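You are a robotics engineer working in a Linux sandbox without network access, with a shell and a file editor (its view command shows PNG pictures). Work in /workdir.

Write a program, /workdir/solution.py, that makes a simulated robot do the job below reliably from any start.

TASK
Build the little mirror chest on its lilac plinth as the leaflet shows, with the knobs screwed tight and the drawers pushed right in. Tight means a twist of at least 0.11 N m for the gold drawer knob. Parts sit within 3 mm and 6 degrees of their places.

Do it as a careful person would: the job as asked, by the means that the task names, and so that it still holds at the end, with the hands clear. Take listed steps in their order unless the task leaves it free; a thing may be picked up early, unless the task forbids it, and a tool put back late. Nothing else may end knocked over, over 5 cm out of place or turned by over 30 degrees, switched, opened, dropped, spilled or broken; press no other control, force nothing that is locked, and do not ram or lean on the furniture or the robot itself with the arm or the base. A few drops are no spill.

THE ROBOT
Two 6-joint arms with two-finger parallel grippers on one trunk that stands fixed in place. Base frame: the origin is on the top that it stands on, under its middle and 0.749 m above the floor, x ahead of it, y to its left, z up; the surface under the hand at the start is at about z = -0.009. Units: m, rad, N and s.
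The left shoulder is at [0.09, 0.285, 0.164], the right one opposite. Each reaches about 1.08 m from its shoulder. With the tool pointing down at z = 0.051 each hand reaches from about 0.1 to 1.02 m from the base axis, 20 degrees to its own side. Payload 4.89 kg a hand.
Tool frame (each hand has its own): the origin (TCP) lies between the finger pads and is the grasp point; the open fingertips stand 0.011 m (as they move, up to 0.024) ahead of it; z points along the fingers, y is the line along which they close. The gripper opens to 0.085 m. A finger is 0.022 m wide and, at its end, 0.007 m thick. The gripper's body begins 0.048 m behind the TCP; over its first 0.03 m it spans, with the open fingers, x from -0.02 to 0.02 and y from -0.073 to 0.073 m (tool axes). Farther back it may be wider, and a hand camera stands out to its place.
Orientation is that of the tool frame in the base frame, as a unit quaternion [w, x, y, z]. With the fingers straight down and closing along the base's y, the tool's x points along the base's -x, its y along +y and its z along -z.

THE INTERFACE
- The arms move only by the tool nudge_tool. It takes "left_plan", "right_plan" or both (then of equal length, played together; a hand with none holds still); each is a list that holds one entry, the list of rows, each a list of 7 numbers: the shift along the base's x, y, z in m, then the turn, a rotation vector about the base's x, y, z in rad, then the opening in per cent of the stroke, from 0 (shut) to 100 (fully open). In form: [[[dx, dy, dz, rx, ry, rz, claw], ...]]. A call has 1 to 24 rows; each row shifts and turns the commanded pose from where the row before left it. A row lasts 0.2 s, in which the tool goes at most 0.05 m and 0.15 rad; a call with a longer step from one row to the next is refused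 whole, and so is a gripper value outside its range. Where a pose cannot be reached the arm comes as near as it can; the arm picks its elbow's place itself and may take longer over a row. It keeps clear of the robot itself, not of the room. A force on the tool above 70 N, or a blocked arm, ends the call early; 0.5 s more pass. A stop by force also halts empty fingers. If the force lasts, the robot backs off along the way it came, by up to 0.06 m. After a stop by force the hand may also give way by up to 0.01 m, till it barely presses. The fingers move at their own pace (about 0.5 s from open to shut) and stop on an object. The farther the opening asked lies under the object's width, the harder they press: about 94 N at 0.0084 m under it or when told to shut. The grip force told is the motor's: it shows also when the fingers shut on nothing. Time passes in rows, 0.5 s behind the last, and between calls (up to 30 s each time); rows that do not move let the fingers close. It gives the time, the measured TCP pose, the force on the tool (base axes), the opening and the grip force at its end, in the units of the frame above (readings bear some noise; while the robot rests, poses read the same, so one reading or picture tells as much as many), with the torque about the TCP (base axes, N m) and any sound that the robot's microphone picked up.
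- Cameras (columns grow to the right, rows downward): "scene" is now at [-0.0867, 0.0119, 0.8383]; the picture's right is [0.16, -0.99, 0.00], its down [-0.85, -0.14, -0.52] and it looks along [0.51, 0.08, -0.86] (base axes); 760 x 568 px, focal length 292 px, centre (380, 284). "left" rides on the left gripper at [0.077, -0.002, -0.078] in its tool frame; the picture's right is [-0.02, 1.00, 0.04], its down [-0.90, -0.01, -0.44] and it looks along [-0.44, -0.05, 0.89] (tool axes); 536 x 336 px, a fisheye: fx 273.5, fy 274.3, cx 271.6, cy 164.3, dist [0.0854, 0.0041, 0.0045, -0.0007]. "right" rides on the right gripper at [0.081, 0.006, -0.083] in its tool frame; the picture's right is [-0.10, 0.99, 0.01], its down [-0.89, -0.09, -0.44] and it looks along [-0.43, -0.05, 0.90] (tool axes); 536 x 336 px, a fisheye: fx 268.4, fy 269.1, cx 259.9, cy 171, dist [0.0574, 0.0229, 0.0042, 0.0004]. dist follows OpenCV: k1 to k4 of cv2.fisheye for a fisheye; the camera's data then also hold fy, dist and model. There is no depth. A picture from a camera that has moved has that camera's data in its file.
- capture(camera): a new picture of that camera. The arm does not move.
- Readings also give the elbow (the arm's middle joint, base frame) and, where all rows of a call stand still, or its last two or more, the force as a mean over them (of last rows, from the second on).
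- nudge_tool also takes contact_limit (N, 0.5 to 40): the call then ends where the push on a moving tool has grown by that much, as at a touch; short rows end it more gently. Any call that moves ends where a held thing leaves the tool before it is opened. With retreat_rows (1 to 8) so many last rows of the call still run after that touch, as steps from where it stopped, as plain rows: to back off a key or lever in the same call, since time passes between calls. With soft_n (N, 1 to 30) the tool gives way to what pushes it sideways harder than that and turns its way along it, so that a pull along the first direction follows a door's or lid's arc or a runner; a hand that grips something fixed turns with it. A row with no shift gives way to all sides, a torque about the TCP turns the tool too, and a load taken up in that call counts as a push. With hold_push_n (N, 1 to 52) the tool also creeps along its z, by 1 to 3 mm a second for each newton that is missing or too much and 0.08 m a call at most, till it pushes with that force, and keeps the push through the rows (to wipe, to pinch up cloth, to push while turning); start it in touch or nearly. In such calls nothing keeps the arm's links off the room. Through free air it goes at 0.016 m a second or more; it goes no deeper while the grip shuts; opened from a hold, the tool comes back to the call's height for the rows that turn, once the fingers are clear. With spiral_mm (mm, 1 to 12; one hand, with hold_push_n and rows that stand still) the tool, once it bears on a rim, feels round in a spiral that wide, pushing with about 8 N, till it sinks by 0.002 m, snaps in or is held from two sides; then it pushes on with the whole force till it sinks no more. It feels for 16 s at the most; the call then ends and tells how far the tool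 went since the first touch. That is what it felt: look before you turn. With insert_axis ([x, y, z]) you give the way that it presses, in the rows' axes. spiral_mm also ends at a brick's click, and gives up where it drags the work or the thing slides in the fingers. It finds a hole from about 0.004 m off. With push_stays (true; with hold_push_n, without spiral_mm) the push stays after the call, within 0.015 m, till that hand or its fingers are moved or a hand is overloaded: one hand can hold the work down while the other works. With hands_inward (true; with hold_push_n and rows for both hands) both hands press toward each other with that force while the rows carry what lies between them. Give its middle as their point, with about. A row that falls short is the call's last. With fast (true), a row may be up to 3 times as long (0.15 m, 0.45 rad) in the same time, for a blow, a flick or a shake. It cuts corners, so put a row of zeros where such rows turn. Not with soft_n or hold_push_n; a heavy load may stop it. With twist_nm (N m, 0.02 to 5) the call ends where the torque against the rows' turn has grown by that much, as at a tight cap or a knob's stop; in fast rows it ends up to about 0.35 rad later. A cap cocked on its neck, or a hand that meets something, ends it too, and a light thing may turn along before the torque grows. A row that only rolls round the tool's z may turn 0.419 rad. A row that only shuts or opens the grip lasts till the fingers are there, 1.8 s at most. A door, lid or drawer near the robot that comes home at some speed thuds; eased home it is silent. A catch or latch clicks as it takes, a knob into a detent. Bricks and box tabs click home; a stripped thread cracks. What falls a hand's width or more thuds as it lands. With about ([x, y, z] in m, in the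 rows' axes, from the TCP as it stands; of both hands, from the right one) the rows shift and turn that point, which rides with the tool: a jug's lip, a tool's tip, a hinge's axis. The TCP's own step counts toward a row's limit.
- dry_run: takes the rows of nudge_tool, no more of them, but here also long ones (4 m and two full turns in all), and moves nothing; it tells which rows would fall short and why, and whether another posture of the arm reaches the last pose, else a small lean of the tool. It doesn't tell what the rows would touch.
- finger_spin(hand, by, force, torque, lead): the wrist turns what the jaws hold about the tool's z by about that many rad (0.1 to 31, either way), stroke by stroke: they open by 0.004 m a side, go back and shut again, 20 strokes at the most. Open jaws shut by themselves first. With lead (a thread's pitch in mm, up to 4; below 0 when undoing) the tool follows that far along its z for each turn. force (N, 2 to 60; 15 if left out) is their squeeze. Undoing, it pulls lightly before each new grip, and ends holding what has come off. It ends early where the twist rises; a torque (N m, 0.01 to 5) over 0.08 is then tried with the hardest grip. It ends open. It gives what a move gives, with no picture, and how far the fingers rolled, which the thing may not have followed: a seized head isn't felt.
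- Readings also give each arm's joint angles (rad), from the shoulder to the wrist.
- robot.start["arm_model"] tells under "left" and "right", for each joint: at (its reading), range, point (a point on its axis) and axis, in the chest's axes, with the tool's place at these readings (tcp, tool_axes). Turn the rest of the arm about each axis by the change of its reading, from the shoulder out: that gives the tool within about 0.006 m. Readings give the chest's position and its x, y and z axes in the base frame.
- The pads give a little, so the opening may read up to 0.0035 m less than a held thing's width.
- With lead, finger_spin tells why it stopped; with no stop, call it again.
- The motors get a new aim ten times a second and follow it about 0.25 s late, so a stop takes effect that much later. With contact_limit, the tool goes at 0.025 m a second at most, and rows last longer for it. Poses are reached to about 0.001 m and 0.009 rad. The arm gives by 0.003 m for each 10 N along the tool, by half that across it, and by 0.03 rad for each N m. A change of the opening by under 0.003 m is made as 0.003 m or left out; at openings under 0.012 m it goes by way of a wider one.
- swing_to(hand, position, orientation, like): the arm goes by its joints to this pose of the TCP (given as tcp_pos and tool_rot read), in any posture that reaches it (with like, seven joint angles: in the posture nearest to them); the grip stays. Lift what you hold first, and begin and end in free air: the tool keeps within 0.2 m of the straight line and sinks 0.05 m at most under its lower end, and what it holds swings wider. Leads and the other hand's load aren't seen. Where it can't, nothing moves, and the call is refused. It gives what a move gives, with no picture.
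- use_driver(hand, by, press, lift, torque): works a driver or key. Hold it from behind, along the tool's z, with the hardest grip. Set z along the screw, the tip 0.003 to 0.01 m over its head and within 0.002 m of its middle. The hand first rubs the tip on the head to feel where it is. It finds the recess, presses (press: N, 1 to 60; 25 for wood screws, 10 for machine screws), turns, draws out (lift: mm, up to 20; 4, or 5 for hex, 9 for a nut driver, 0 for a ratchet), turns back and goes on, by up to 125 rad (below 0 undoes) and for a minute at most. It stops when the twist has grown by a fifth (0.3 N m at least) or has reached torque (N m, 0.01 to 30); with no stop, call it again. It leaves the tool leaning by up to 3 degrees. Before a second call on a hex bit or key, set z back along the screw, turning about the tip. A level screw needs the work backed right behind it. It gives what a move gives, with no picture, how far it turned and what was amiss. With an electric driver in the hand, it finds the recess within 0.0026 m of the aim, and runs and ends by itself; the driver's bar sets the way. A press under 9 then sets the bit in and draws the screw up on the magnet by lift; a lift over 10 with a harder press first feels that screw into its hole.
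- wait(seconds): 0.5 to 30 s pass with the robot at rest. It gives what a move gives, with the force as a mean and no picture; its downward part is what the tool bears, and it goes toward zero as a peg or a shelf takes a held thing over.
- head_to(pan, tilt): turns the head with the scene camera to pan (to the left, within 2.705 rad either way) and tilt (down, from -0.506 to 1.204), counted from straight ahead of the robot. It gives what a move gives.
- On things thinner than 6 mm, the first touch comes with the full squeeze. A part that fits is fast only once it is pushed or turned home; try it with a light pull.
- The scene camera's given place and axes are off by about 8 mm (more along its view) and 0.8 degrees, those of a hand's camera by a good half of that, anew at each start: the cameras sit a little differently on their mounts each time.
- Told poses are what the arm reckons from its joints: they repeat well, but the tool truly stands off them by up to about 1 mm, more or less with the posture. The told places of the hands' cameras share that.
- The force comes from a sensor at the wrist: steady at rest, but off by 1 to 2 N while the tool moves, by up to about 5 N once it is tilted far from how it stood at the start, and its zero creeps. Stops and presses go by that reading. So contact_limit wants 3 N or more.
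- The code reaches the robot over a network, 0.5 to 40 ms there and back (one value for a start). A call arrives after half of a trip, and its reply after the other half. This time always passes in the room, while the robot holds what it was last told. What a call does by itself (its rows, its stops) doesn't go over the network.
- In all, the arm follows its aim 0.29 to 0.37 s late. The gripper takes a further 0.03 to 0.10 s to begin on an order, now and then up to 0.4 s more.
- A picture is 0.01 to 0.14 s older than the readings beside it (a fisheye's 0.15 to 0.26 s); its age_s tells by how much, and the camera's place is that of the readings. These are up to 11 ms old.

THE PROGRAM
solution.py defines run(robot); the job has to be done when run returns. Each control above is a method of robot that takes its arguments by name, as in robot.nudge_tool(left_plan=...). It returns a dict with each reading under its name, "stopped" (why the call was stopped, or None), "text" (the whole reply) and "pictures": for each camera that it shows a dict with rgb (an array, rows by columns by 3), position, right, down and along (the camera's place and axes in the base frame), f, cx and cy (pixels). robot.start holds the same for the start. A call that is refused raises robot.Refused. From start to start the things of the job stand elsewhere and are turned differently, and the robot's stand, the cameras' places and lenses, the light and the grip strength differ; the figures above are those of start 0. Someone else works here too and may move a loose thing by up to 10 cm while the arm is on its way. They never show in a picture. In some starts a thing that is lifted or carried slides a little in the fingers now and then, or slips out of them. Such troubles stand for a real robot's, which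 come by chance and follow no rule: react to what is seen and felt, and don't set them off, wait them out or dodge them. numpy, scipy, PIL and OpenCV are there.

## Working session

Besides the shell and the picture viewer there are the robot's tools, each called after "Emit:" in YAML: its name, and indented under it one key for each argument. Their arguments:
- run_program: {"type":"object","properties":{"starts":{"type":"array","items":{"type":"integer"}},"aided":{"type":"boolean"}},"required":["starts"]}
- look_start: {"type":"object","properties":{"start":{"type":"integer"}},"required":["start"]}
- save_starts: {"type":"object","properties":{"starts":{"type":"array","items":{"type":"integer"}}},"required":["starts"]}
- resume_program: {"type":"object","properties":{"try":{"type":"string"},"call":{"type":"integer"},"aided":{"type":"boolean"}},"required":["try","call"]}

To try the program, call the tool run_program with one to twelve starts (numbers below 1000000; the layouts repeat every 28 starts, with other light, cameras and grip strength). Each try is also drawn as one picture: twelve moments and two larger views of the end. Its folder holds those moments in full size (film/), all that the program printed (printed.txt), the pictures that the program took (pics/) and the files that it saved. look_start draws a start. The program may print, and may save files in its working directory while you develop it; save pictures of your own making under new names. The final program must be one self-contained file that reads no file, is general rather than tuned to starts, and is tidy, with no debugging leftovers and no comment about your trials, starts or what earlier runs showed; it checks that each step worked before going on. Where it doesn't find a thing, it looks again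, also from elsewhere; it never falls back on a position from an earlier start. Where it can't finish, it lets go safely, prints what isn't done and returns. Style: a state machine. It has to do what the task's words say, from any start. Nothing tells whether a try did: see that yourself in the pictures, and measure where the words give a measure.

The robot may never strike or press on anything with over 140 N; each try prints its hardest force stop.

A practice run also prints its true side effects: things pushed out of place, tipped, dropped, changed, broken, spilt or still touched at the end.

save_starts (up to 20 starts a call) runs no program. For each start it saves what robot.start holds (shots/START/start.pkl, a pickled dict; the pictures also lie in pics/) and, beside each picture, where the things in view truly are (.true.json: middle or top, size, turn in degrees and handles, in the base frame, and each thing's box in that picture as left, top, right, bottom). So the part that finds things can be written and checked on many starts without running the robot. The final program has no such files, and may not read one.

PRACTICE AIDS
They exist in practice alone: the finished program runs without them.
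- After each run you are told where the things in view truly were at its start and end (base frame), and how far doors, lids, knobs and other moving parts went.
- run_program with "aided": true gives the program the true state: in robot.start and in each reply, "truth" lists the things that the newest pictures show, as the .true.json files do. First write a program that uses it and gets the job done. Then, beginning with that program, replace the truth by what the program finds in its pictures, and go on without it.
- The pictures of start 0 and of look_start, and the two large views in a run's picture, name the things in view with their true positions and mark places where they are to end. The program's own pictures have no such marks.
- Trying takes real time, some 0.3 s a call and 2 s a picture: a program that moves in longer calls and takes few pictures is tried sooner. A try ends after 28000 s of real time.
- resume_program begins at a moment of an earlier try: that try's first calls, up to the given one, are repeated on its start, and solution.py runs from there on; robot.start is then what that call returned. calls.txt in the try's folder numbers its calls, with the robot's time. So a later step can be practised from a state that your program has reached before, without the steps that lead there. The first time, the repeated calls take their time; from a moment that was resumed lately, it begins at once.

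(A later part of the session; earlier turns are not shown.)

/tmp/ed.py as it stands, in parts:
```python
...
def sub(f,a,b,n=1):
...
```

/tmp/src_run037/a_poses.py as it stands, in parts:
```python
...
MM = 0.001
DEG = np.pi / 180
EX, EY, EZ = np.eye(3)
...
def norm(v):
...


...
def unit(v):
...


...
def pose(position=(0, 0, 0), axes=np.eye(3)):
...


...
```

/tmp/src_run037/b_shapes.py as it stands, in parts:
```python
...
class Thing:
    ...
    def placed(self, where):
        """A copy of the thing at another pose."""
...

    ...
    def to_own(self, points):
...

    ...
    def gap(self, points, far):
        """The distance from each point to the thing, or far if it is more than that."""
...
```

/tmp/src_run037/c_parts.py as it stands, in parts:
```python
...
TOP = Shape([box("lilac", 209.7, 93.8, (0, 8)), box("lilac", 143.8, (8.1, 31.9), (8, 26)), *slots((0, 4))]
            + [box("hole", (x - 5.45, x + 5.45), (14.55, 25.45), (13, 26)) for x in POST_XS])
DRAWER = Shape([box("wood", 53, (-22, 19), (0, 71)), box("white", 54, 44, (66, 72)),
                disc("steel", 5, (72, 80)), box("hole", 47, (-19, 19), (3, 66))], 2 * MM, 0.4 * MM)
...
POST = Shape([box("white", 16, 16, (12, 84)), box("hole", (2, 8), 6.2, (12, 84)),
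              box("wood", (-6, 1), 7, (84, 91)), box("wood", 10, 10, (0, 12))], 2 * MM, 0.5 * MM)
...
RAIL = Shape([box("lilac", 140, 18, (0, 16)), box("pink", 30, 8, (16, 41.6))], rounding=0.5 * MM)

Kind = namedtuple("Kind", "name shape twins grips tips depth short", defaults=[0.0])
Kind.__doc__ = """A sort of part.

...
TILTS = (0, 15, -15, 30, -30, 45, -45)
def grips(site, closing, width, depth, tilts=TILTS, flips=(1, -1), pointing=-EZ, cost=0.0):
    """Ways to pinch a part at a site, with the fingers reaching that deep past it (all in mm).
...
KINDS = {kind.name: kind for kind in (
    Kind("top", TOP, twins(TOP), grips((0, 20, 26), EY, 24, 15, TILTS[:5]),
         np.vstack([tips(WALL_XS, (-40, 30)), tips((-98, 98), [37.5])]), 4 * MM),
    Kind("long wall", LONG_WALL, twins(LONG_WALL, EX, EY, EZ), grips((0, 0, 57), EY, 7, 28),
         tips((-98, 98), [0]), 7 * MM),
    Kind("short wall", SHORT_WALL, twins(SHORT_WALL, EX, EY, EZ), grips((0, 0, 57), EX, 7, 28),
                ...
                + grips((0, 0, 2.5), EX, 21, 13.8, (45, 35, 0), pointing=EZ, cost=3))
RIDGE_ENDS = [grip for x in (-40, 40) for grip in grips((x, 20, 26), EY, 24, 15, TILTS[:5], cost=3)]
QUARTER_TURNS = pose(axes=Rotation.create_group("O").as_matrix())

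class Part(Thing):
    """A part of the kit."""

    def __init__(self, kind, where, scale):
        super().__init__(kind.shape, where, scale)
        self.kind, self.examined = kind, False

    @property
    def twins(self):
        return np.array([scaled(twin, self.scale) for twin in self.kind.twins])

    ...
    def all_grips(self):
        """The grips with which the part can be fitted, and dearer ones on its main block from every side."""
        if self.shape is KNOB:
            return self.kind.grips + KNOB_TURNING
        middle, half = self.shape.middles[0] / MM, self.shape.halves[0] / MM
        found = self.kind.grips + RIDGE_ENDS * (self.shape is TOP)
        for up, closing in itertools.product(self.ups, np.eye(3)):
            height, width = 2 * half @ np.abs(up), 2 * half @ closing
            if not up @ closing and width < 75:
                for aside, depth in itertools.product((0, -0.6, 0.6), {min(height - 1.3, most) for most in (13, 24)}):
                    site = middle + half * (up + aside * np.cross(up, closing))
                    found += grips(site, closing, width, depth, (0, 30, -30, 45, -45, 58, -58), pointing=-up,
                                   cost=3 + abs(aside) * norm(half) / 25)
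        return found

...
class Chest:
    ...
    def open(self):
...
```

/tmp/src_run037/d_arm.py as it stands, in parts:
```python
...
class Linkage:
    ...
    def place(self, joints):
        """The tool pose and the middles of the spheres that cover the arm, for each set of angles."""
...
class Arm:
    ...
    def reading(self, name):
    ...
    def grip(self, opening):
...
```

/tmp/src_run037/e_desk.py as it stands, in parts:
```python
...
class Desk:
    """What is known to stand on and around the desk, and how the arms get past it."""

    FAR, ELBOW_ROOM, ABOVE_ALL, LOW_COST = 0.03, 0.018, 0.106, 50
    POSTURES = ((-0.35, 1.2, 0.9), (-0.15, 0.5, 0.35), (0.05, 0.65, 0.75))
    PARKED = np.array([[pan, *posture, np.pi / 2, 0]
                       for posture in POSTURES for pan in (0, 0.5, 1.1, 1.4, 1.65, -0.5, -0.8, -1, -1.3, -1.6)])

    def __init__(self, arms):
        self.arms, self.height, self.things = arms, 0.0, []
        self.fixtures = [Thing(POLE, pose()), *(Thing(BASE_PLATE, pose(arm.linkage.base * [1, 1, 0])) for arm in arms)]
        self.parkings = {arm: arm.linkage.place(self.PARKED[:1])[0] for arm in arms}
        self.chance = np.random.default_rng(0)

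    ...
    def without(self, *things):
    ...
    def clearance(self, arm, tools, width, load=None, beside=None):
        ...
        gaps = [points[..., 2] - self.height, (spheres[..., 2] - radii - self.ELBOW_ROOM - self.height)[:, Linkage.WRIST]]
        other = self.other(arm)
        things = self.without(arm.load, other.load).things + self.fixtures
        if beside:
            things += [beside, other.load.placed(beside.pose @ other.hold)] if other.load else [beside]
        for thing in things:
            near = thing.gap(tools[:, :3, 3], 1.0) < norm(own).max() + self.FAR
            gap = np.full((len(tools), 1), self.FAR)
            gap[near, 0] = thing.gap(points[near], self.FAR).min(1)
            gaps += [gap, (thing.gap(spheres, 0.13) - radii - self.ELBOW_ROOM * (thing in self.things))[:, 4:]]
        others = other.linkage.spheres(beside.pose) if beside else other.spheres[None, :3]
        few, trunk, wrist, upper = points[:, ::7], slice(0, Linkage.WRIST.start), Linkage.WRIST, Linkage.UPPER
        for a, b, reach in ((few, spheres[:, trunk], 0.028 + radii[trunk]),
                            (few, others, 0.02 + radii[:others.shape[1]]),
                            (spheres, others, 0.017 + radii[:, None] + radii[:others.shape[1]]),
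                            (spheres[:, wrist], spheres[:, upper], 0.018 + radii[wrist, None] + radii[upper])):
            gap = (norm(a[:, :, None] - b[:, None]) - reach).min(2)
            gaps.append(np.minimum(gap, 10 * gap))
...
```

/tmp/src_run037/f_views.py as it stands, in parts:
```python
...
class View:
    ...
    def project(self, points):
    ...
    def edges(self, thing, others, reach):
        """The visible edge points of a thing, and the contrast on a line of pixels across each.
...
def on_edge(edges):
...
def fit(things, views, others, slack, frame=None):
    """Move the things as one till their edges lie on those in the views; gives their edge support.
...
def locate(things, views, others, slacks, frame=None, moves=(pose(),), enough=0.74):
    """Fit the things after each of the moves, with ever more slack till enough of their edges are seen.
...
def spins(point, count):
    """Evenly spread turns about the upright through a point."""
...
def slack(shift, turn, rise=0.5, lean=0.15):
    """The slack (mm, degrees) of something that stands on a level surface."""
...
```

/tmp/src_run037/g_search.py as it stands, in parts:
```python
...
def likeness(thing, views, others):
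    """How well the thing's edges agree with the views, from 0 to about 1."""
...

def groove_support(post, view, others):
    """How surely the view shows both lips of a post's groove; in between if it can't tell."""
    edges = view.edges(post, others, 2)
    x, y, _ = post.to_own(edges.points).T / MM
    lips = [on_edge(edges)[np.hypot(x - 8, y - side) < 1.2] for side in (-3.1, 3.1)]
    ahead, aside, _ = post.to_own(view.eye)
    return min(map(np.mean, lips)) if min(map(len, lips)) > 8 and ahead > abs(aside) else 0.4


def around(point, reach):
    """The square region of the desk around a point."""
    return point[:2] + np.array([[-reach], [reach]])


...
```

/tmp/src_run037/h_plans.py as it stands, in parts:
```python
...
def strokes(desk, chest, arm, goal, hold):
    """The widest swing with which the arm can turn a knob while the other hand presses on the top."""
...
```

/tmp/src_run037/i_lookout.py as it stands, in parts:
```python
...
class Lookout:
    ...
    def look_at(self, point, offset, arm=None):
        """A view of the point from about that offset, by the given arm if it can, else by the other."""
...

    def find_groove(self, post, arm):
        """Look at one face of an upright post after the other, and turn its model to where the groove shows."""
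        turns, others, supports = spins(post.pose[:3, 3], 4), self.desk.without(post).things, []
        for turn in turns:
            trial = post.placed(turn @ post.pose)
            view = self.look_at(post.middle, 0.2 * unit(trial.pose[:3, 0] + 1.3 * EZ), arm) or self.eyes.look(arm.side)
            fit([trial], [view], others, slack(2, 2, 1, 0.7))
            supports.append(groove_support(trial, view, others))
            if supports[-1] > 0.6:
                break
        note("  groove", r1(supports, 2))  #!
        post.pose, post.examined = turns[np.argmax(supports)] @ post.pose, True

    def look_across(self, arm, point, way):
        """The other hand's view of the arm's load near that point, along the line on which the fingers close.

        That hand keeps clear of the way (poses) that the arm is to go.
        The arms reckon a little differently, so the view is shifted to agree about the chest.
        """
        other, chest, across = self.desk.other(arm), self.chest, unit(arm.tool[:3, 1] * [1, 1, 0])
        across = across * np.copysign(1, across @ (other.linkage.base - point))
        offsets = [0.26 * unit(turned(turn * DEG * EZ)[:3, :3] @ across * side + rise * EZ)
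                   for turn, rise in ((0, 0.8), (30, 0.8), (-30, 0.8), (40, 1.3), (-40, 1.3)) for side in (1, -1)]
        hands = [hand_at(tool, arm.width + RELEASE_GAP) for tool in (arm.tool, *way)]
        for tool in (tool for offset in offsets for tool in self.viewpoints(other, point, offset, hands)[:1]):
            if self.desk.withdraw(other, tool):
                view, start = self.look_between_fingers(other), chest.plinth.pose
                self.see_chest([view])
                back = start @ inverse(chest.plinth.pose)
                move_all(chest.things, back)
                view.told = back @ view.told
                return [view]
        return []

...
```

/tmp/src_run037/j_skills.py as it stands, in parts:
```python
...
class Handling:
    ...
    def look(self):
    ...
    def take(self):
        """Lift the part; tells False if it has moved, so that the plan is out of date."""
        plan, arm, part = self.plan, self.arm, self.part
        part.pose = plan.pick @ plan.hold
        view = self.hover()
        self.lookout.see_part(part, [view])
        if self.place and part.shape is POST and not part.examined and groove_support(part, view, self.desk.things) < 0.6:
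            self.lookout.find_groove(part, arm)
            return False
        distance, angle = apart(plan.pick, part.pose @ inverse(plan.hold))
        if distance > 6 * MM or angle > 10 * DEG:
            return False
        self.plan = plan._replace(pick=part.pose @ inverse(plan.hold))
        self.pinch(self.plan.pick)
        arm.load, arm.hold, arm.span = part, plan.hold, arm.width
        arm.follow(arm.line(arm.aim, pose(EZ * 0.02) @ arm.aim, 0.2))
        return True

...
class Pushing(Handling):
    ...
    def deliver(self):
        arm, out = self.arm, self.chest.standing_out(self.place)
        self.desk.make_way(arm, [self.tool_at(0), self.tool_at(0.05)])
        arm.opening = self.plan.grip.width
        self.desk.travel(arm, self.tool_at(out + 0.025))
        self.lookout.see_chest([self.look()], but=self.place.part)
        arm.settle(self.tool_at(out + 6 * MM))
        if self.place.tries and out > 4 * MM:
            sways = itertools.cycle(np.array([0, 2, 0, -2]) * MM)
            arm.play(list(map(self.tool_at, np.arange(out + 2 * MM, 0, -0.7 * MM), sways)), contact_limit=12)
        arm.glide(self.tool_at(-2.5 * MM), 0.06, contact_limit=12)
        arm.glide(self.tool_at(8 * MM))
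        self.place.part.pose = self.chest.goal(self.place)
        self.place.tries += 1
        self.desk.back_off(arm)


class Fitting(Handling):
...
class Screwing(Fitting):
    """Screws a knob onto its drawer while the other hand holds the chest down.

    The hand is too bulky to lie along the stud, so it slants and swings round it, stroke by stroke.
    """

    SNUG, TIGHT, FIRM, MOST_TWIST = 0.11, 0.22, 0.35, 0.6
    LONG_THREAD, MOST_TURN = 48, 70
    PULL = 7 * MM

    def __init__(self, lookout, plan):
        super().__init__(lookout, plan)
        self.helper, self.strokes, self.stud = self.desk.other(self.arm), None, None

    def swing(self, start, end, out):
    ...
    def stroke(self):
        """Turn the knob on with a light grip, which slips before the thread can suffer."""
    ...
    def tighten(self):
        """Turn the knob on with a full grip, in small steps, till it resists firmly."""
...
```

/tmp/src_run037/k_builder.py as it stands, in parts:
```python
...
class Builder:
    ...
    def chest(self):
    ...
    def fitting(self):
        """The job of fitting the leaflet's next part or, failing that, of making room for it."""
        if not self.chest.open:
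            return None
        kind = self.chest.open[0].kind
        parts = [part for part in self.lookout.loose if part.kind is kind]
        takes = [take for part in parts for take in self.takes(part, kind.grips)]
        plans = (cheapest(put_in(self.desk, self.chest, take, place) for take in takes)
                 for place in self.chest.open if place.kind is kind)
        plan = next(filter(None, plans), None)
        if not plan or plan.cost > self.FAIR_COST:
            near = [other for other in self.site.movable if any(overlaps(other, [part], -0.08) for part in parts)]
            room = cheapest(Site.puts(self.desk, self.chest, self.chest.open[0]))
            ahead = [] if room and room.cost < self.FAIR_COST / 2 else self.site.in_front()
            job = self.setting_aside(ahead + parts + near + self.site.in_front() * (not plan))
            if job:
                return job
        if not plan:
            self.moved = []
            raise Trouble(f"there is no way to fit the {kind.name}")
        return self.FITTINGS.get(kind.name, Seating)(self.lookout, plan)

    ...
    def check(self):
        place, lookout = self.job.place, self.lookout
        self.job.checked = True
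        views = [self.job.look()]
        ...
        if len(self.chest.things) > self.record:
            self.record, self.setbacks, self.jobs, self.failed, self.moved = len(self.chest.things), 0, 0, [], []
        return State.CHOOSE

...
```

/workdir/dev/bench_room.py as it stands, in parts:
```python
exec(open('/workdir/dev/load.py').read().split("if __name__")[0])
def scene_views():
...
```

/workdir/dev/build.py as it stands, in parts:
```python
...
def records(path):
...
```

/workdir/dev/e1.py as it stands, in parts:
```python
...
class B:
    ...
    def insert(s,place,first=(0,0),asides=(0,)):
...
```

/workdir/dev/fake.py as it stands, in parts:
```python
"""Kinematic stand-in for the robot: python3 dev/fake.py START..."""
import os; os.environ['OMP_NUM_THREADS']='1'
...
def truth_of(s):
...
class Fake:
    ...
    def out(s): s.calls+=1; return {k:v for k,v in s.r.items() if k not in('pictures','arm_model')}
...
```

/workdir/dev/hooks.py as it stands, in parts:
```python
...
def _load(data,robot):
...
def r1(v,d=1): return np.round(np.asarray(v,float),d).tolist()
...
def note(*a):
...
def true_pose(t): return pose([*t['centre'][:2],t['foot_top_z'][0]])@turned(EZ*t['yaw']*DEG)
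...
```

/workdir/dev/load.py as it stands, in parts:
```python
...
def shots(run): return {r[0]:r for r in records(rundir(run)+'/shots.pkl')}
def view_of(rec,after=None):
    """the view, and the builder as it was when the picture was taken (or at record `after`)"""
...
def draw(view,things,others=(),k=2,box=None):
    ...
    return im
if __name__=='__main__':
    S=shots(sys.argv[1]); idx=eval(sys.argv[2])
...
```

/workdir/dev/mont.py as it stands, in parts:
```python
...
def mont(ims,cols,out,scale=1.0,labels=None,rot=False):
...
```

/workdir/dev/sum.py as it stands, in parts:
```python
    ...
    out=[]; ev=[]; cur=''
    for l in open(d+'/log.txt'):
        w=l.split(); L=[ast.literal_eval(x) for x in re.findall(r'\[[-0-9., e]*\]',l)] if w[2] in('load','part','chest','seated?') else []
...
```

View /workdir/my/v.png

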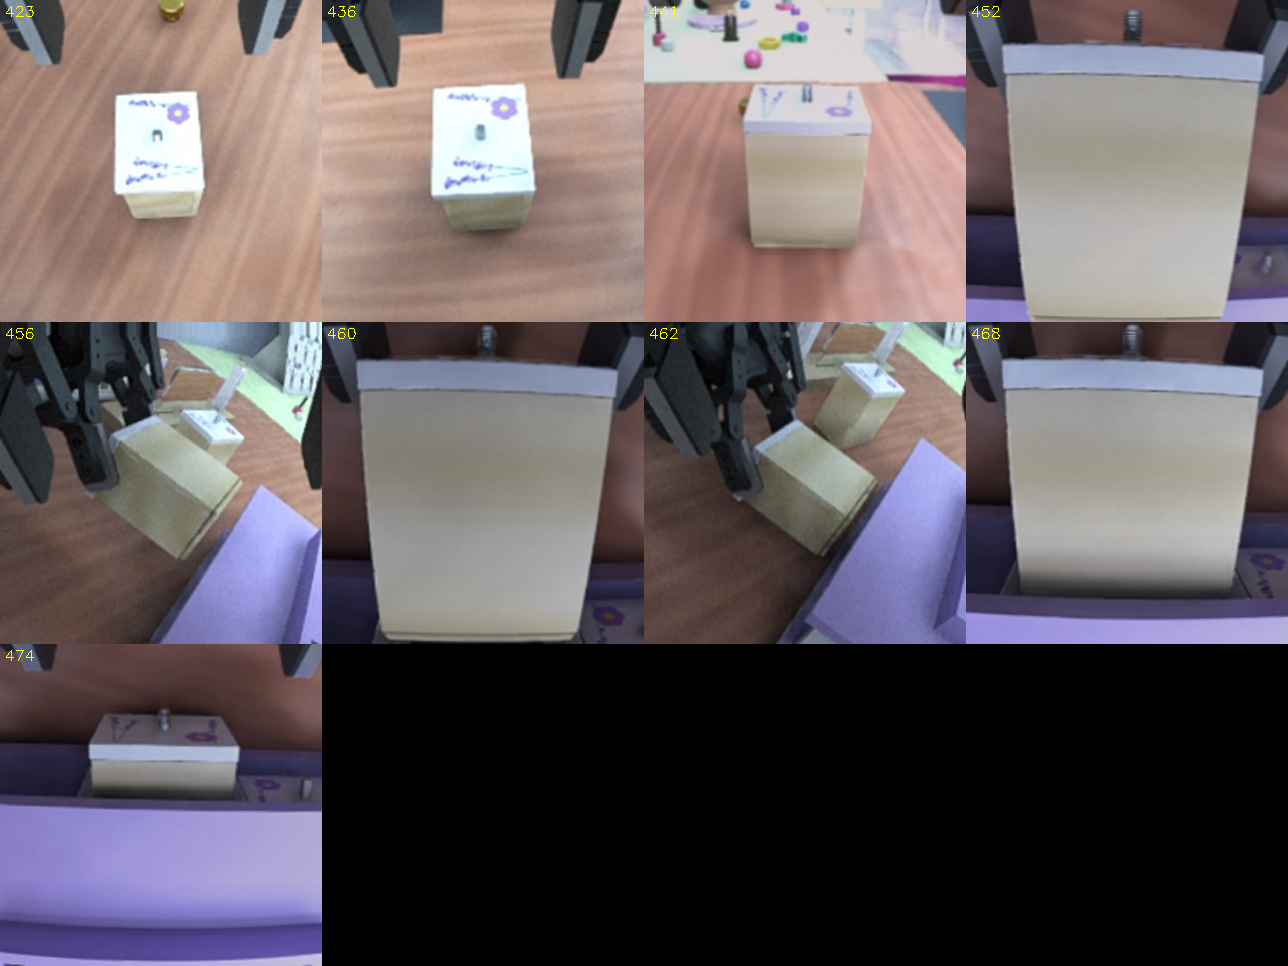

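```bash
cd /workdir && cat > dev/bench_open.py <<'E'
"""collect views of upright drawers with the true open side -> /tmp/open.pkl"""
exec(open('/workdir/dev/load.py').read().split("if __name__")[0])
from multiprocessing import Pool
def feats(p,v,others):
    e=v.edges(p,others,2); own=p.to_own(e.points)/MM; s=on_edge(e); x,y,z=own.T
    lips=[s[np.hypot(x-sd,y-19)<1.2] for sd in(-23.5,23.5)]+[s[np.hypot(z-3,y-19)<1.2]]
    return [float(l.mean()) if len(l)>8 else np.nan for l in lips],p.to_own(v.eye)/MM
def one(d):
    st=int(d.split('start')[1]); T=[true_pose(t) for t in truth_of(st%28 if st%28!=11 else 39) if 'floral' in t['name']]
    calls=[int(l.split()[1][1:]) for l in open(d+'/log.txt') if ' part drawer' in l]
    S=shots(d[5:]); out=[]
    for n in calls:
        try: v,b=view_of(S[n])
        except Exception as e: continue
        p=b.job.part; others=b.desk.without(p).things
        if p.shape is not DRAWER: continue
        locate([p],[v],others,[slack(3,3,1,.7),slack(14,14,1,.7)])
        if likeness(p,[v],others)<.45: continue
        t=[t for t in T if norm(t[:2,3]-p.pose[:2,3])<.008]; wrong=bool(t) and t[0][:3,1]@p.pose[:3,1]<.5
        for k,turn in enumerate(spins(p.pose[:3,3],2)):
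            q=p.placed(turn@p.pose); fit([q],[v],others,slack(2,2,1,.7)); f,eye=feats(q,v,others)
            im=cv2.getRectSubPix(np.asarray(v.picture['rgb']),(150,150),tuple(map(float,v.project(p.middle))))
            out.append((d[5:],n,k,wrong,type(b.job).__name__,round(b.job.plan.grip.tilt/DEG),f,eye,im))
    return out
D=sorted(glob.glob('runs/03[147]_*')); R=sum(Pool(2).map(one,D,1),[]); pickle.dump(R,open('/tmp/open.pkl','wb')); print(len(R),[r[:2] for r in R if r[3] and not r[2]])
E
time timeout 570 python3 dev/bench_open.py; cat > /tmp/t3.py <<'E'
import pickle,numpy as np,sys; sys.path.insert(0,'/workdir/dev'); from mont import mont
R=pickle.load(open('/tmp/open.pkl','rb')); import collections
print(collections.Counter((r[4],r[5],bool(r[7][1]>abs(r[7][0]))) for r in R if r[2]==0))
for k in(0,1):
  for lo,hi in((30,90),(90,400)):
    F=np.array([r[6] for r in R if r[2]==k and lo<r[7][1]<hi and r[7][1]>abs(r[7][0]) and not(r[0]=='037_start55' and 420<r[1]<450)])
    if len(F): print(k,lo,len(F),[np.nanpercentile(x,[0,5,25,50,75,95,100]).round(2).tolist() for x in(F[:,:2].min(1),F[:,:2].max(1),F[:,2],np.nanmean(F,1))])
P=sorted([r for r in R if r[2]==0 and r[7][1]>90],key=lambda r:np.nanmean(r[6]))[:16]
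mont([r[8] for r in P],8,'/workdir/my/v.png',1.1,[' '.join('%.0f'%(10*x) for x in r[6]) for r in P],True)
E
python3 /tmp/t3.py
```

```text
354 [('037_start55', 423)]
Counter({('Sliding', 45, True): 74, ('Handling', 0, False): 40, ('Handling', 0, True): 20, ('Sliding', 35, True): 15, ('Sliding', 55, True): 10, ('Sliding', 25, True): 4, ('Handling', -30, False): 3, ('Handling', 45, True): 2, ('Handling', 15, False): 2, ('Handling', 30, False): 2, ('Sliding', 65, True): 2, ('Handling', -15, False): 2, ('Handling', -45, False): 1})
0 30 48 [[0.03, 0.11, 0.29, 0.52, 0.63, 0.84, 0.88], [0.32, 0.42, 0.59, 0.77, 0.87, 0.93, 0.97], [0.37, 0.5, 0.65, 0.73, 0.82, 0.91, 0.97], [0.4, 0.41, 0.55, 0.65, 0.75, 0.84, 0.89]]
0 90 78 [[0.17, 0.41, 0.61, 0.75, 0.82, 0.9, 0.94], [0.58, 0.69, 0.79, 0.87, 0.91, 0.95, 0.97], [0.29, 0.36, 0.62, 0.79, 0.86, 0.91, 0.93], [0.49, 0.57, 0.67, 0.77, 0.86, 0.91, 0.93]]
1 90 1 [[0.08, 0.08, 0.08, 0.08, 0.08, 0.08, 0.08], [0.12, 0.12, 0.12, 0.12, 0.12, 0.12, 0.12], [0.22, 0.22, 0.22, 0.22, 0.22, 0.22, 0.22], [0.14, 0.14, 0.14, 0.14, 0.14, 0.14, 0.14]]
real	0m19.895s
user	0m31.554s
sys	0m2.289s
/tmp/t3.py:7: RuntimeWarning: Mean of empty slice
  if len(F): print(k,lo,len(F),[np.nanpercentile(x,[0,5,25,50,75,95,100]).round(2).tolist() for x in(F[:,:2].min(1),F[:,:2].max(1),F[:,2],np.nanmean(F,1))])
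```

View /workdir/my/v.png

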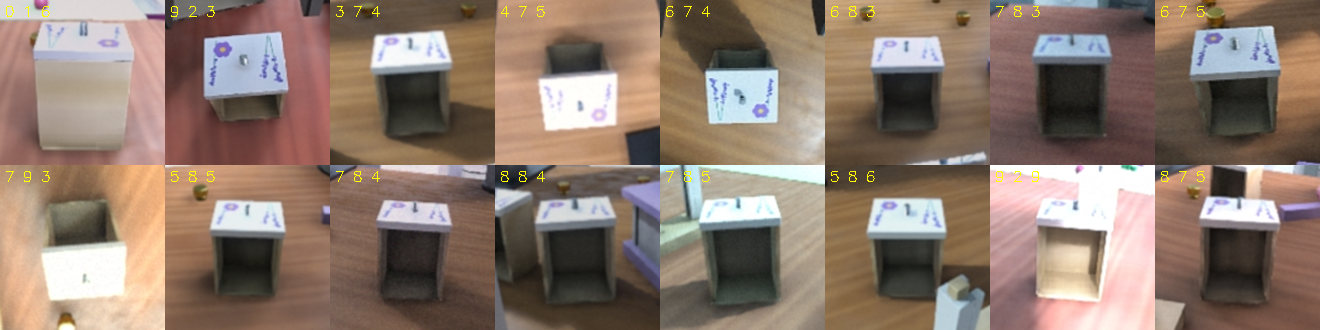

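```bash
cd /workdir && python3 - <<'E'
import sys; sys.path.insert(0,'dev')
from ed import sub
s=open('src/g_search.py').read()
a=s[s.index('def groove_support'):s.index('def around')]
sub('g_search.py',a,'''def opening_support(part, view, others):
    """How surely the view shows the lips of a post's groove or a drawer's opening; in between if it can't tell."""
    edges, shape, eye = view.edges(part, others, 2), part.shape, part.to_own(view.eye)
    ahead, aside = OPEN_SIDES[shape], np.cross(EZ, OPEN_SIDES[shape])
    corners = shape.middles[~shape.full] + shape.halves[~shape.full] * [ahead + aside, ahead - aside]
    lips = [on_edge(edges)[norm((part.to_own(edges.points) - corner)[:, :2]) < 1.2 * MM] for corner in corners]
    if min(map(len, lips)) <= 8 or eye @ ahead < abs(eye @ aside):
        return 0.35
    return (np.min if shape is POST else np.mean)([lip.mean() for lip in lips])


''')
sub('c_parts.py','''
Kind = namedtuple(''','''OPEN_SIDES = {POST: EX, DRAWER: EY}

Kind = namedtuple(''')
s=open('src/i_lookout.py').read()
a=s[s.index('    def find_groove'):s.index('    def look_across')]
sub('i_lookout.py',a,'''    def find_open_side(self, part, arm):
        """Look at one side of an upright post or drawer after the other, and turn its model to the open one."""
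        turns = spins(part.pose[:3, 3], 4 if part.shape is POST else 2)
        others, supports = self.desk.without(part).things, []
        for turn in turns:
            trial = part.placed(turn @ part.pose)
            offset = 0.2 * unit(trial.pose[:3, :3] @ OPEN_SIDES[part.shape] + 1.3 * EZ)
            view = self.look_at(part.middle, offset, arm) or self.eyes.look(arm.side)
            fit([trial], [view], others, slack(2, 2, 1, 0.7))
            supports.append(opening_support(trial, view, others))
            if supports[-1] > 0.6:
                break
        note("  groove", r1(supports, 2))  #!
        part.pose, part.examined = turns[np.argmax(supports)] @ part.pose, True

''')
sub('j_skills.py','''        if self.place and part.shape is POST and not part.examined and groove_support(part, view, self.desk.things) < 0.6:
            self.lookout.find_groove(part, arm)
''','''        if self.place and not part.examined and opening_support(part, view, self.desk.things) < 0.6:
            self.lookout.find_open_side(part, arm)
''')
sub('c_parts.py','''    """A part of the kit."""
''','''    """A part of the kit. One with an open side counts as examined once that side has been looked for."""
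''')
sub('c_parts.py','self.kind, self.examined = kind, False','self.kind, self.examined = kind, kind.shape not in OPEN_SIDES')
sub('dev/fake.py','groove_support','opening_support')
# spare grips
sub('c_parts.py','''RIDGE_ENDS = [grip for x in (-40, 40) for grip in grips((x, 20, 26), EY, 24, 15, TILTS[:5], cost=3)]
''','''SPARE_GRIPS = {TOP: [grip for x in (-40, 40) for grip in grips((x, 20, 26), EY, 24, 15, TILTS[:5], cost=3)],
               RAIL: grips((0, 0, 41), EY, 8, 19, TILTS[:3], cost=4)}
''')
sub('c_parts.py','RIDGE_ENDS * (self.shape is TOP)','SPARE_GRIPS.get(self.shape, [])')
# leeway
sub('e_desk.py','''    """What is known to stand on and around the desk, and how the arms get past it."""
''','''    """What is known to stand on and around the desk, and how the arms get past it.

    The leaflet is modelled with a margin. The leeway is how much of that a hand may use up.
    """
''')
sub('e_desk.py','self.arms, self.height, self.things = arms, 0.0, []','self.arms, self.height, self.things, self.leeway = arms, 0.0, [], 0.0')
sub('e_desk.py','thing.gap(points[near], self.FAR).min(1)\n','thing.gap(points[near], self.FAR).min(1) + self.leeway * (thing in self.fixtures[4:])\n')
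sub('k_builder.py','''            self.moved = []
            raise''','''            self.moved, self.desk.leeway = [], min(self.desk.leeway + 4 * MM, 12 * MM)
            raise''')
sub('k_builder.py','''            self.record, self.setbacks, self.jobs, self.failed, self.moved = len(self.chest.things), 0, 0, [], []
''','''            self.record, self.failed, self.moved = len(self.chest.things), [], []
            self.setbacks = self.jobs = self.desk.leeway = 0
''')
# knob
sub('j_skills.py','SNUG, TIGHT, FIRM, MOST_TWIST = 0.11, 0.22,','SNUG, TIGHT, FIRM, MOST_TWIST = 0.11, 0.19,')
sub('j_skills.py','''        self.place.tries += 1
        for turn in np.arange(0, self.MOST_TURN, self.strokes.swing):
            if (self.stroke() >= self.SNUG or turn > self.LONG_THREAD) and self.tighten() > self.TIGHT:
''','''        """Go on till the knob is tight. The twist is hard to read, so two strokes are judged together."""
        self.place.tries += 1
        twists = [0.0]
        for turn in np.arange(0, self.MOST_TURN, self.strokes.swing):
            snug = max(self.stroke(), twists[-1]) >= self.SNUG or turn > self.LONG_THREAD
            twists.append(self.tighten() if snug else 0.0)
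            if np.mean(twists[-2:]) > self.TIGHT and twists[-1] > self.SNUG:
''')
E
for s in 74 34 48; do echo "-- $s"; grep -B4 "TROUBLE" runs/037_start$s/log.txt | grep -v "== \|^--" | cut -c1-135; done | head -75
```

```text
-- 74
  451 #278   part top 0.91 340 0.91 [-0.2, -0.2, -0.4, 0.1, -0.1, -0.1]
  459 #283   grip 0.0 24.8 [0.4, -0.3, -0.3]
  459 #283 forget top [496.0, 276.0, 13.0]
  459 #283 TROUBLE the top is not between the fingers
 1731 #968   grip 21.6 21.7 [-2.8, -0.9, -2.7]
 1732 #969    said: right hand out of reach, approached as far as the arm can: row 2 (row 2: the arm would meet the robot's body; short
 1733 #970    said: right hand out of reach, approached as far as the arm can: row 1 (row 1: the arm would meet the robot's body; short
 1733 #970 TROUBLE the right arm fell short of its aim
 2240 #1234   chest 0.62 [0.5, -0.9, -0.1, 0.0, 0.0, -0.2]
 2240 #1234   load 0.81 2 [-0.1, -0.3, -0.2, -0.1, 0.4, -0.1]
 2240 #1234   host [0.1, -0.0, -0.0, -0.0, -0.0, 0.0]
 2243 #1236    said: stopped in row 4 (left hand): TOUCH
 2243 #1236 TROUBLE the post met something above its place
 2248 #1242   chest 0.65 [0.8, -0.5, -0.1, 0.0, 0.0, -0.1]
 2248 #1242   load 0.76 2 [-0.4, 0.2, -0.2, -0.0, -0.3, 0.0]
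 2248 #1242   host [-0.0, -0.0, 0.0, -0.0, 0.0, -0.0]
 2251 #1244    said: stopped in row 4 (left hand): TOUCH
 2251 #1244 TROUBLE the post met something above its place
 2269 #1255 plan Seating post right 3.28 tilt 0.0
 2278 #1259   part post 0.24 137 0.24 [-0.9, -0.7, -0.0, -0.0, -0.0, 0.0]
 2278 #1259 forget post [468.0, -350.0, 50.0]
 2278 #1259 TROUBLE the post is not where it was
 2556 #1374   chest 0.58 [-0.1, 0.7, -0.1, -0.0, 0.0, -0.1]
 2556 #1374 racks [(0.43, [173.0, -163.0]), (0.25, [250.0, -614.0]), (0.24, [-100.0, -133.0])]
 2556 #1374 found post [(0.28, [84.0, -177.0])]
 2604 #1389 confirm post [158.0, -180.0, -3.0] 0.45 0.45 [158.0, -180.0, -3.0] [-0.35, 0.94, -0.02]
 2604 #1389 TROUBLE not found: post
 2662 #1425 found post [(0.27, [81.0, -186.0]), (0.27, [164.0, -461.0])]
 2710 #1440 confirm post [163.0, -180.0, -2.0] 0.46 0.51 [163.0, -180.0, -2.0] [-0.42, -0.91, -0.02]
 2752 #1455 confirm post [77.0, -153.0, 7.0] 0.38 0.53 [77.0, -177.0, 43.0] [-0.2, 0.2, -0.96]
 2794 #1470 confirm post [311.0, 378.0, 20.0] 0.0 0.35 [304.0, 356.0, 32.0] [0.1, -0.99, 0.02]
 2794 #1470 TROUBLE not found: post
-- 34
  280 #139 plan Handling rail left 5.82 tilt 30.0
  316 #142   part rail 0.09 122 0.09 [0.0, 0.9, 0.0, 0.1, -0.0, -0.0]
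  316 #142 forget rail [83.0, 53.0, 60.0]
  316 #142 TROUBLE the rail is not where it was
  690 #354 plan Seating top left 3.98 tilt 0.0
  694 #357   part top 0.92 341 0.92 [-0.4, 0.2, -0.4, 0.1, 0.1, -0.2]
  700 #360    said: stopped in row 14 (left hand): TOUCH
  700 #360 TROUBLE the fingers met something on their way to the top
  702 #362 plan Seating top right 4.66 tilt -15.0
  713 #366   part top 0.29 351 0.29 [-2.0, -9.1, -0.0, 0.1, -0.0, -1.2]
  713 #366 forget top [448.0, 382.0, 5.0]
  713 #366 TROUBLE the top is not where it was
  838 #432   spiral [2.2, -0.4, 3.9, 0.3, 0.1, 0.1] [-0.8, -0.1, 8.0]
  840 #434    said: stopped in row 3 (left hand): TOUCH
  840 #434   pushed [2.2, -0.4, 4.0, 0.3, 0.1, 0.1] [0.6, 0.3, 0.5]
  843 #438   chest 0.0 [-0.0, 0.0, 0.0, -0.0, -0.0, -0.0]
  843 #438 TROUBLE the chest is not where it was
 1058 #572   part knob 0.66 78 0.88 [-0.5, 0.0, -0.0, -0.0, -0.0, -0.0]
 1065 #576   grip 20.0 20.3 [1.5, -0.3, 0.1]
 1071 #578    said: stopped in row 22 (left hand): the held thing left the tool; the commanded pose is now the measured one
 1071 #578 TROUBLE the knob slipped out of the fingers
-- 48
  350 #211   chest 0.73 [0.4, 0.0, -0.3, -0.1, 0.0, 0.0]
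  357 #214   chest 0.8 [-0.3, -0.1, -0.0, 0.0, 0.1, -0.1]
  357 #214   load 0.77 2 [9.0, -0.6, -1.0, 0.1, 0.4, -0.3]
  362 #218    said: stopped in row 3 (right hand): TOUCH
  362 #218 TROUBLE the short wall met something above its place
  496 #307   part top 0.94 344 0.94 [0.0, -0.2, -0.2, 0.1, -0.2, -0.1]
  504 #312   grip 0.0 22.4 [-0.1, -0.3, -0.2]
  504 #312 forget top [486.0, 326.0, 8.0]
  504 #312 TROUBLE the top is not between the fingers
```

```bash
cd /workdir && awk '$1>=2135 && $1<=2280' runs/037_start74/log.txt | grep -v "== \| chest " | cut -c1-120; awk '$1>2280 && $1<=3080' runs/037_start74/log.txt | grep "plan\|confirm\|doubt\|forget\|racks\|in rack\|groove\|set down" | cut -c1-120; echo; awk '$1<=420' runs/037_start34/log.txt | grep "rail" | cut -c1-140; cat > /tmp/t2.py <<'E'
exec(open('/workdir/dev/load.py').read().split("if __name__")[0])
ims=[];lab=[]
for run,rng in(('037_start74',[(1222,1235),(1245,1260)]),('037_start34',[(436,438)])):
  S=shots(run)
  for n in [n for n in S if any(a<=n<=b for a,b in rng)]:
    v,b=view_of(S[n]); ims.append(draw(v,[b.job.part],(),1)); lab.append(n)
mont(ims,3,'my/v.png',1,lab,True)
E
python3 /tmp/t2.py
```

```text
 2138 #1176    stroke 1.0 [-0.04, -0.1, 0.09, 0.08, -0.01, 0.01]
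 2142 #1178    width 0.0 25.1
 2147 #1180    stroke 1.0 [0.73, 2.6, -0.87, -0.07, 0.05, 0.07]
 2151 #1182    width 0.0 26.3
 2157 #1184    stroke 1.0 [0.03, -0.2, -0.31, -0.03, -0.02, 0.16]
 2164 #1189    tighten [2.74, 1.8, 0.26, 0.03, 0.02, 0.14]
 2166 #1190    tighten [3.1, 4.3, 1.86, 0.06, 0.11, 0.51]
 2167 #1191    stroke 0.06 [2.43, 4.6, 1.89, 0.04, 0.07, 0.57]
 2185 #1204   seated? drawer 3 0.62 0.3 5.3 [-0.5, -0.3, 5.2, 0.0, 0.2, 0.0]
 2185 #1204   seated? knob 3 0.71 0.3 5.1 [-0.3, -0.1, 5.1, 0.0, -0.0, -0.0]
 2185 #1204 plan Pushing drawer left 3.3 tilt 45.0
 2204 #1215   seated? drawer 1 0.56 0.5 -0.4 [-0.4, 0.1, -0.4, -0.0, -0.1, -0.0]
 2204 #1215 plan Seating post left 3.17 tilt 0.0
 2215 #1220   part post 0.76 250 0.76 [-0.1, 0.3, 0.0, -0.2, 0.0, -2.6]
 2223 #1225   grip 16.8 16.5 [0.9, 0.3, -0.3]
 2240 #1234   load 0.81 2 [-0.1, -0.3, -0.2, -0.1, 0.4, -0.1]
 2240 #1234   host [0.1, -0.0, -0.0, -0.0, -0.0, 0.0]
 2243 #1236    said: stopped in row 4 (left hand): TOUCH
 2243 #1236 TROUBLE the post met something above its place
 2248 #1242   load 0.76 2 [-0.4, 0.2, -0.2, -0.0, -0.3, 0.0]
 2248 #1242   host [-0.0, -0.0, 0.0, -0.0, 0.0, -0.0]
 2251 #1244    said: stopped in row 4 (left hand): TOUCH
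 2251 #1244 TROUBLE the post met something above its place
 2265 #1251    said: stopped in row 16 (left hand): TOUCH
 2268 #1253   set down [-0.1, -0.6, -4.1, 0.1, 0.1, -0.1]
 2269 #1255   part post 0.9 207 0.9 [1.7, -0.4, -0.3, 0.0, 0.2, -0.2]
 2269 #1255 plan Seating post right 3.28 tilt 0.0
 2278 #1259   part post 0.24 137 0.24 [-0.9, -0.7, -0.0, -0.0, -0.0, 0.0]
 2278 #1259 forget post [468.0, -350.0, 50.0]
 2278 #1259 TROUBLE the post is not where it was
 2298 #1275  doubt rack 0.24
 2298 #1275 forget rack [443.0, -249.0, 6.0]
 2298 #1275  doubt pane 0.27
 2298 #1275 forget pane [444.0, -248.0, 39.0]
 2298 #1275  doubt post 0.65
 2298 #1275 racks [(0.21, [579.0, -604.0]), (0.2, [548.0, -615.0]), (0.19, [503.0, -603.0])]
 2346 #1290 confirm pane [247.0, -147.0, 3.0] 0.51 0.61 [172.0, -170.0, 41.0] [0.01, 0.19, -0.98]
 2394 #1305 confirm post [268.0, -173.0, 6.0] 0.41 0.47 [150.0, -147.0, 6.0] [-0.02, -1.0, 0.02]
 2436 #1320 confirm post [292.0, -145.0, 6.0] 0.33 0.44 [263.0, -174.0, 6.0] [-1.0, 0.03, 0.0]
 2495 #1338 confirm post [534.0, -212.0, 112.0] 0.34 0.41 [535.0, -219.0, 131.0] [0.01, -1.0, 0.1]
 2556 #1374 racks [(0.43, [173.0, -163.0]), (0.25, [250.0, -614.0]), (0.24, [-100.0, -133.0])]
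 2604 #1389 confirm post [158.0, -180.0, -3.0] 0.45 0.45 [158.0, -180.0, -3.0] [-0.35, 0.94, -0.02]
 2662 #1425 racks [(0.4, [172.0, -163.0]), (0.25, [404.0, -606.0]), (0.25, [257.0, -613.0])]
 2710 #1440 confirm post [163.0, -180.0, -2.0] 0.46 0.51 [163.0, -180.0, -2.0] [-0.42, -0.91, -0.02]
 2752 #1455 confirm post [77.0, -153.0, 7.0] 0.38 0.53 [77.0, -177.0, 43.0] [-0.2, 0.2, -0.96]
 2794 #1470 confirm post [311.0, 378.0, 20.0] 0.0 0.35 [304.0, 356.0, 32.0] [0.1, -0.99, 0.02]
 2857 #1507  doubt post 0.57
 2857 #1507  doubt knob 0.56
 2857 #1507  doubt knob 0.59
 2857 #1507 racks [(0.44, [173.0, -163.0]), (0.35, [33.0, -347.0]), (0.22, [31.0, 343.0])]
 2857 #1507  in rack post 0.29
 2857 #1507  in rack post 0.82
 2881 #1522 confirm post [78.0, -179.0, 51.0] 0.57 0.66 [78.0, -178.0, 51.0] [-0.2, -0.2, 0.96]
 2881 #1522 plan Seating post right 4.28 tilt 0.0
 2949 #1553 plan Seating post left 3.32 tilt 0.0
 2977 #1570   groove [0.5, 0.19, 0.1, 0.22]
 2977 #1570 plan Seating post left 3.32 tilt 0.0
 3020 #1599 plan Seating pane left 3.26 tilt 0.0

  113 #88 found rail [(0.58, [70.0, 156.0])]
  161 #105 confirm rail [72.0, 155.0, -12.0] 0.78 0.76 [72.0, 155.0, -12.0] [-0.0, 0.03, -1.0]
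  161 #105 site [-93.7, -31.0, 0.0, 0.0, 0.0, 63.0] 9.64 ['rail']
  161 #105 plan Handling rail right 12.91 tilt -30.0
  190 #109   part rail 0.92 106 0.92 [-0.1, 0.4, 0.0, 0.0, 0.0, -0.1]
  280 #139 confirm rail [67.0, 72.0, 60.0] 0.46 0.56 [82.0, 52.0, 60.0] [1.0, -0.0, -0.0]
  280 #139 plan Handling rail left 5.82 tilt 30.0
  316 #142   part rail 0.09 122 0.09 [0.0, 0.9, 0.0, 0.1, -0.0, -0.0]
  316 #142 forget rail [83.0, 53.0, 60.0]
  316 #142 TROUBLE the rail is not where it was
  401 #176 confirm rail [108.0, -45.0, 13.0] 0.72 0.73 [108.0, -45.0, 13.0] [0.0, 0.01, 1.0]
```

View /workdir/my/v.png

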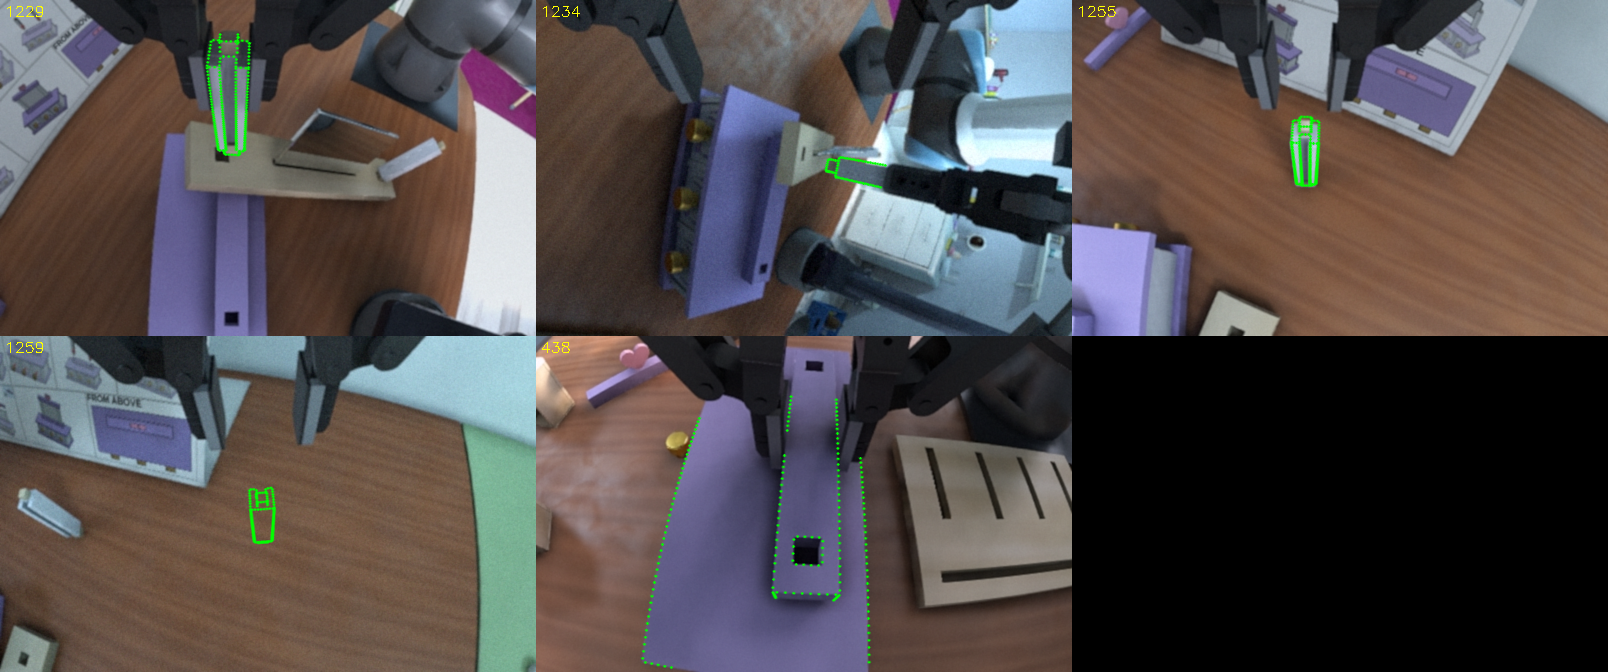

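```bash
cd /workdir
cat > /tmp/t4.py <<'E'
exec(open('/workdir/dev/load.py').read().split("if __name__")[0])
from multiprocessing import Pool
def one(d):
    out=[]; S=shots(d[5:]); prev=None
    for s in records(d+'/states.pkl'):
        if s[1]=='DELIVER' and prev and prev[1]=='FETCH':
            try:
                b=_load(s[2],None); a=b.job.arm; n=max(k for k in S if k<=s[0]); b0=_load(S[n][3],None); a0=b0.job.arm
                out.append((d[5:],s[0],b.job.part.kind.name,a.force-a0.force,a.reading('moment')-a0.reading('moment')))
            except Exception as e: pass
        prev=s
    return out
R=sum(Pool(2).map(one,sorted(glob.glob('runs/03[147]_*')),1),[])
for k in KINDS:
    Q=sorted([r for r in R if r[2]==k],key=lambda r:r[3][2]); F=np.array([r[3][2] for r in Q]); M=np.array([norm(r[4][:2]) for r in Q])
    print(k,len(Q),np.percentile(F,[0,2,10,50,90,100]).round(2),np.percentile(M,[50,90,98,100]).round(2),[(r[0][2:3]+r[0][9:],r[1],round(r[3][2],1),round(norm(r[4][:2]),2)) for r in Q[:2]])
print([r for r in R if r[0]=='037_start74' and r[2]=='post'][0])
E
python3 /tmp/t4.py | sed 's/np.float64//g'; grep -n "^122[0-9]" runs/037_start74/calls.txt | cut -c1-150; sed -n '/^class Eyes/,$p' src/f_views.py | sed -n '/def look/,/def aiming/p'; sed -n '/^def fallen_sightings/,$p' src/g_search.py
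```

```text
top 35 [-2.2  -2.13 -2.06 -1.5  -1.   -0.8 ] [0.06 0.14 0.17 0.22] [('429', 310, -2.2, 0.06), ('117', 378, -2.1, 0.22)]
long wall 39 [-2.1  -1.8  -1.42 -0.9  -0.4  -0.1 ] [0.07 0.13 0.18 0.2 ] [('431', 114, -2.1, 0.13), ('115', 99, -1.7, 0.17)]
short wall 149 [-1.9  -1.5  -1.12 -0.5  -0.1   0.6 ] [0.07 0.13 0.17 0.23] [('443', 672, -1.9, 0.1), ('738', 192, -1.6, 0.09)]
drawer 138 [-18.6  -1.8  -1.3  -0.8  -0.2   0.6] [0.07 0.14 0.19 0.97] [('429', 441, -18.6, 0.97), ('442', 493, -2.0, 0.14)]
pane 30 [-1.4  -1.4  -1.3  -0.9  -0.19  0.1 ] [0.07 0.12 0.14 0.14] [('428', 1143, -1.4, 0.11), ('447', 1263, -1.4, 0.04)]
rail 43 [-1.8  -1.8  -1.4  -0.9  -0.32 -0.1 ] [0.07 0.13 0.19 0.2 ] [('442', 732, -1.8, 0.08), ('118', 415, -1.8, 0.13)]
post 62 [-1.4  -1.1  -0.8  -0.35  0.1   0.5 ] [0.07 0.14 0.19 0.24] [('774', 1226, -1.4, 0.05), ('744', 1189, -1.1, 0.16)]
knob 129 [-1.9 -1.6 -1.3 -0.7 -0.2  0.8] [0.09 0.15 0.18 0.26] [('431', 968, -1.9, 0.11), ('431', 1091, -1.8, 0.21)]
('037_start74', 1226, 'post', array([-0.4, -0.5, -1.4]), array([ 0.05, -0.02, -0.07]))
1220:1220 2215.0 s capture
1221:1221 2216.1 s nudge_tool
1222:1222 2217.2 s nudge_tool
1223:1223 2220.6 s nudge_tool
1224:1224 2221.7 s nudge_tool
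1225:1225 2222.7 s nudge_tool
1226:1226 2224.0 s nudge_tool
1227:1227 2227.8 s nudge_tool
1228:1228 2228.8 s wait
1229:1229 2228.8 s capture
    def look(self, name):
        self.link.call("wait", seconds=0.5)
        self.link.call("capture", camera=name)
        return self.view(name)

    def aiming(self, arm, point, distance, roll, tilt=0, lean=0, right=0, down=0):
def fallen_sightings(model, views, desk, region):
    """Some guesses where a part has fallen, fitted and rated; best first."""
    found = []
    for part in itertools.chain(*(source(model, views, desk, region) for source in (tumbled_guesses, resting_guesses))):
        found.append((rating(part, views, desk), part))
        if found[-1][0] > 0.72:
            break
    return sorted(found, key=lambda pair: -pair[0])
```

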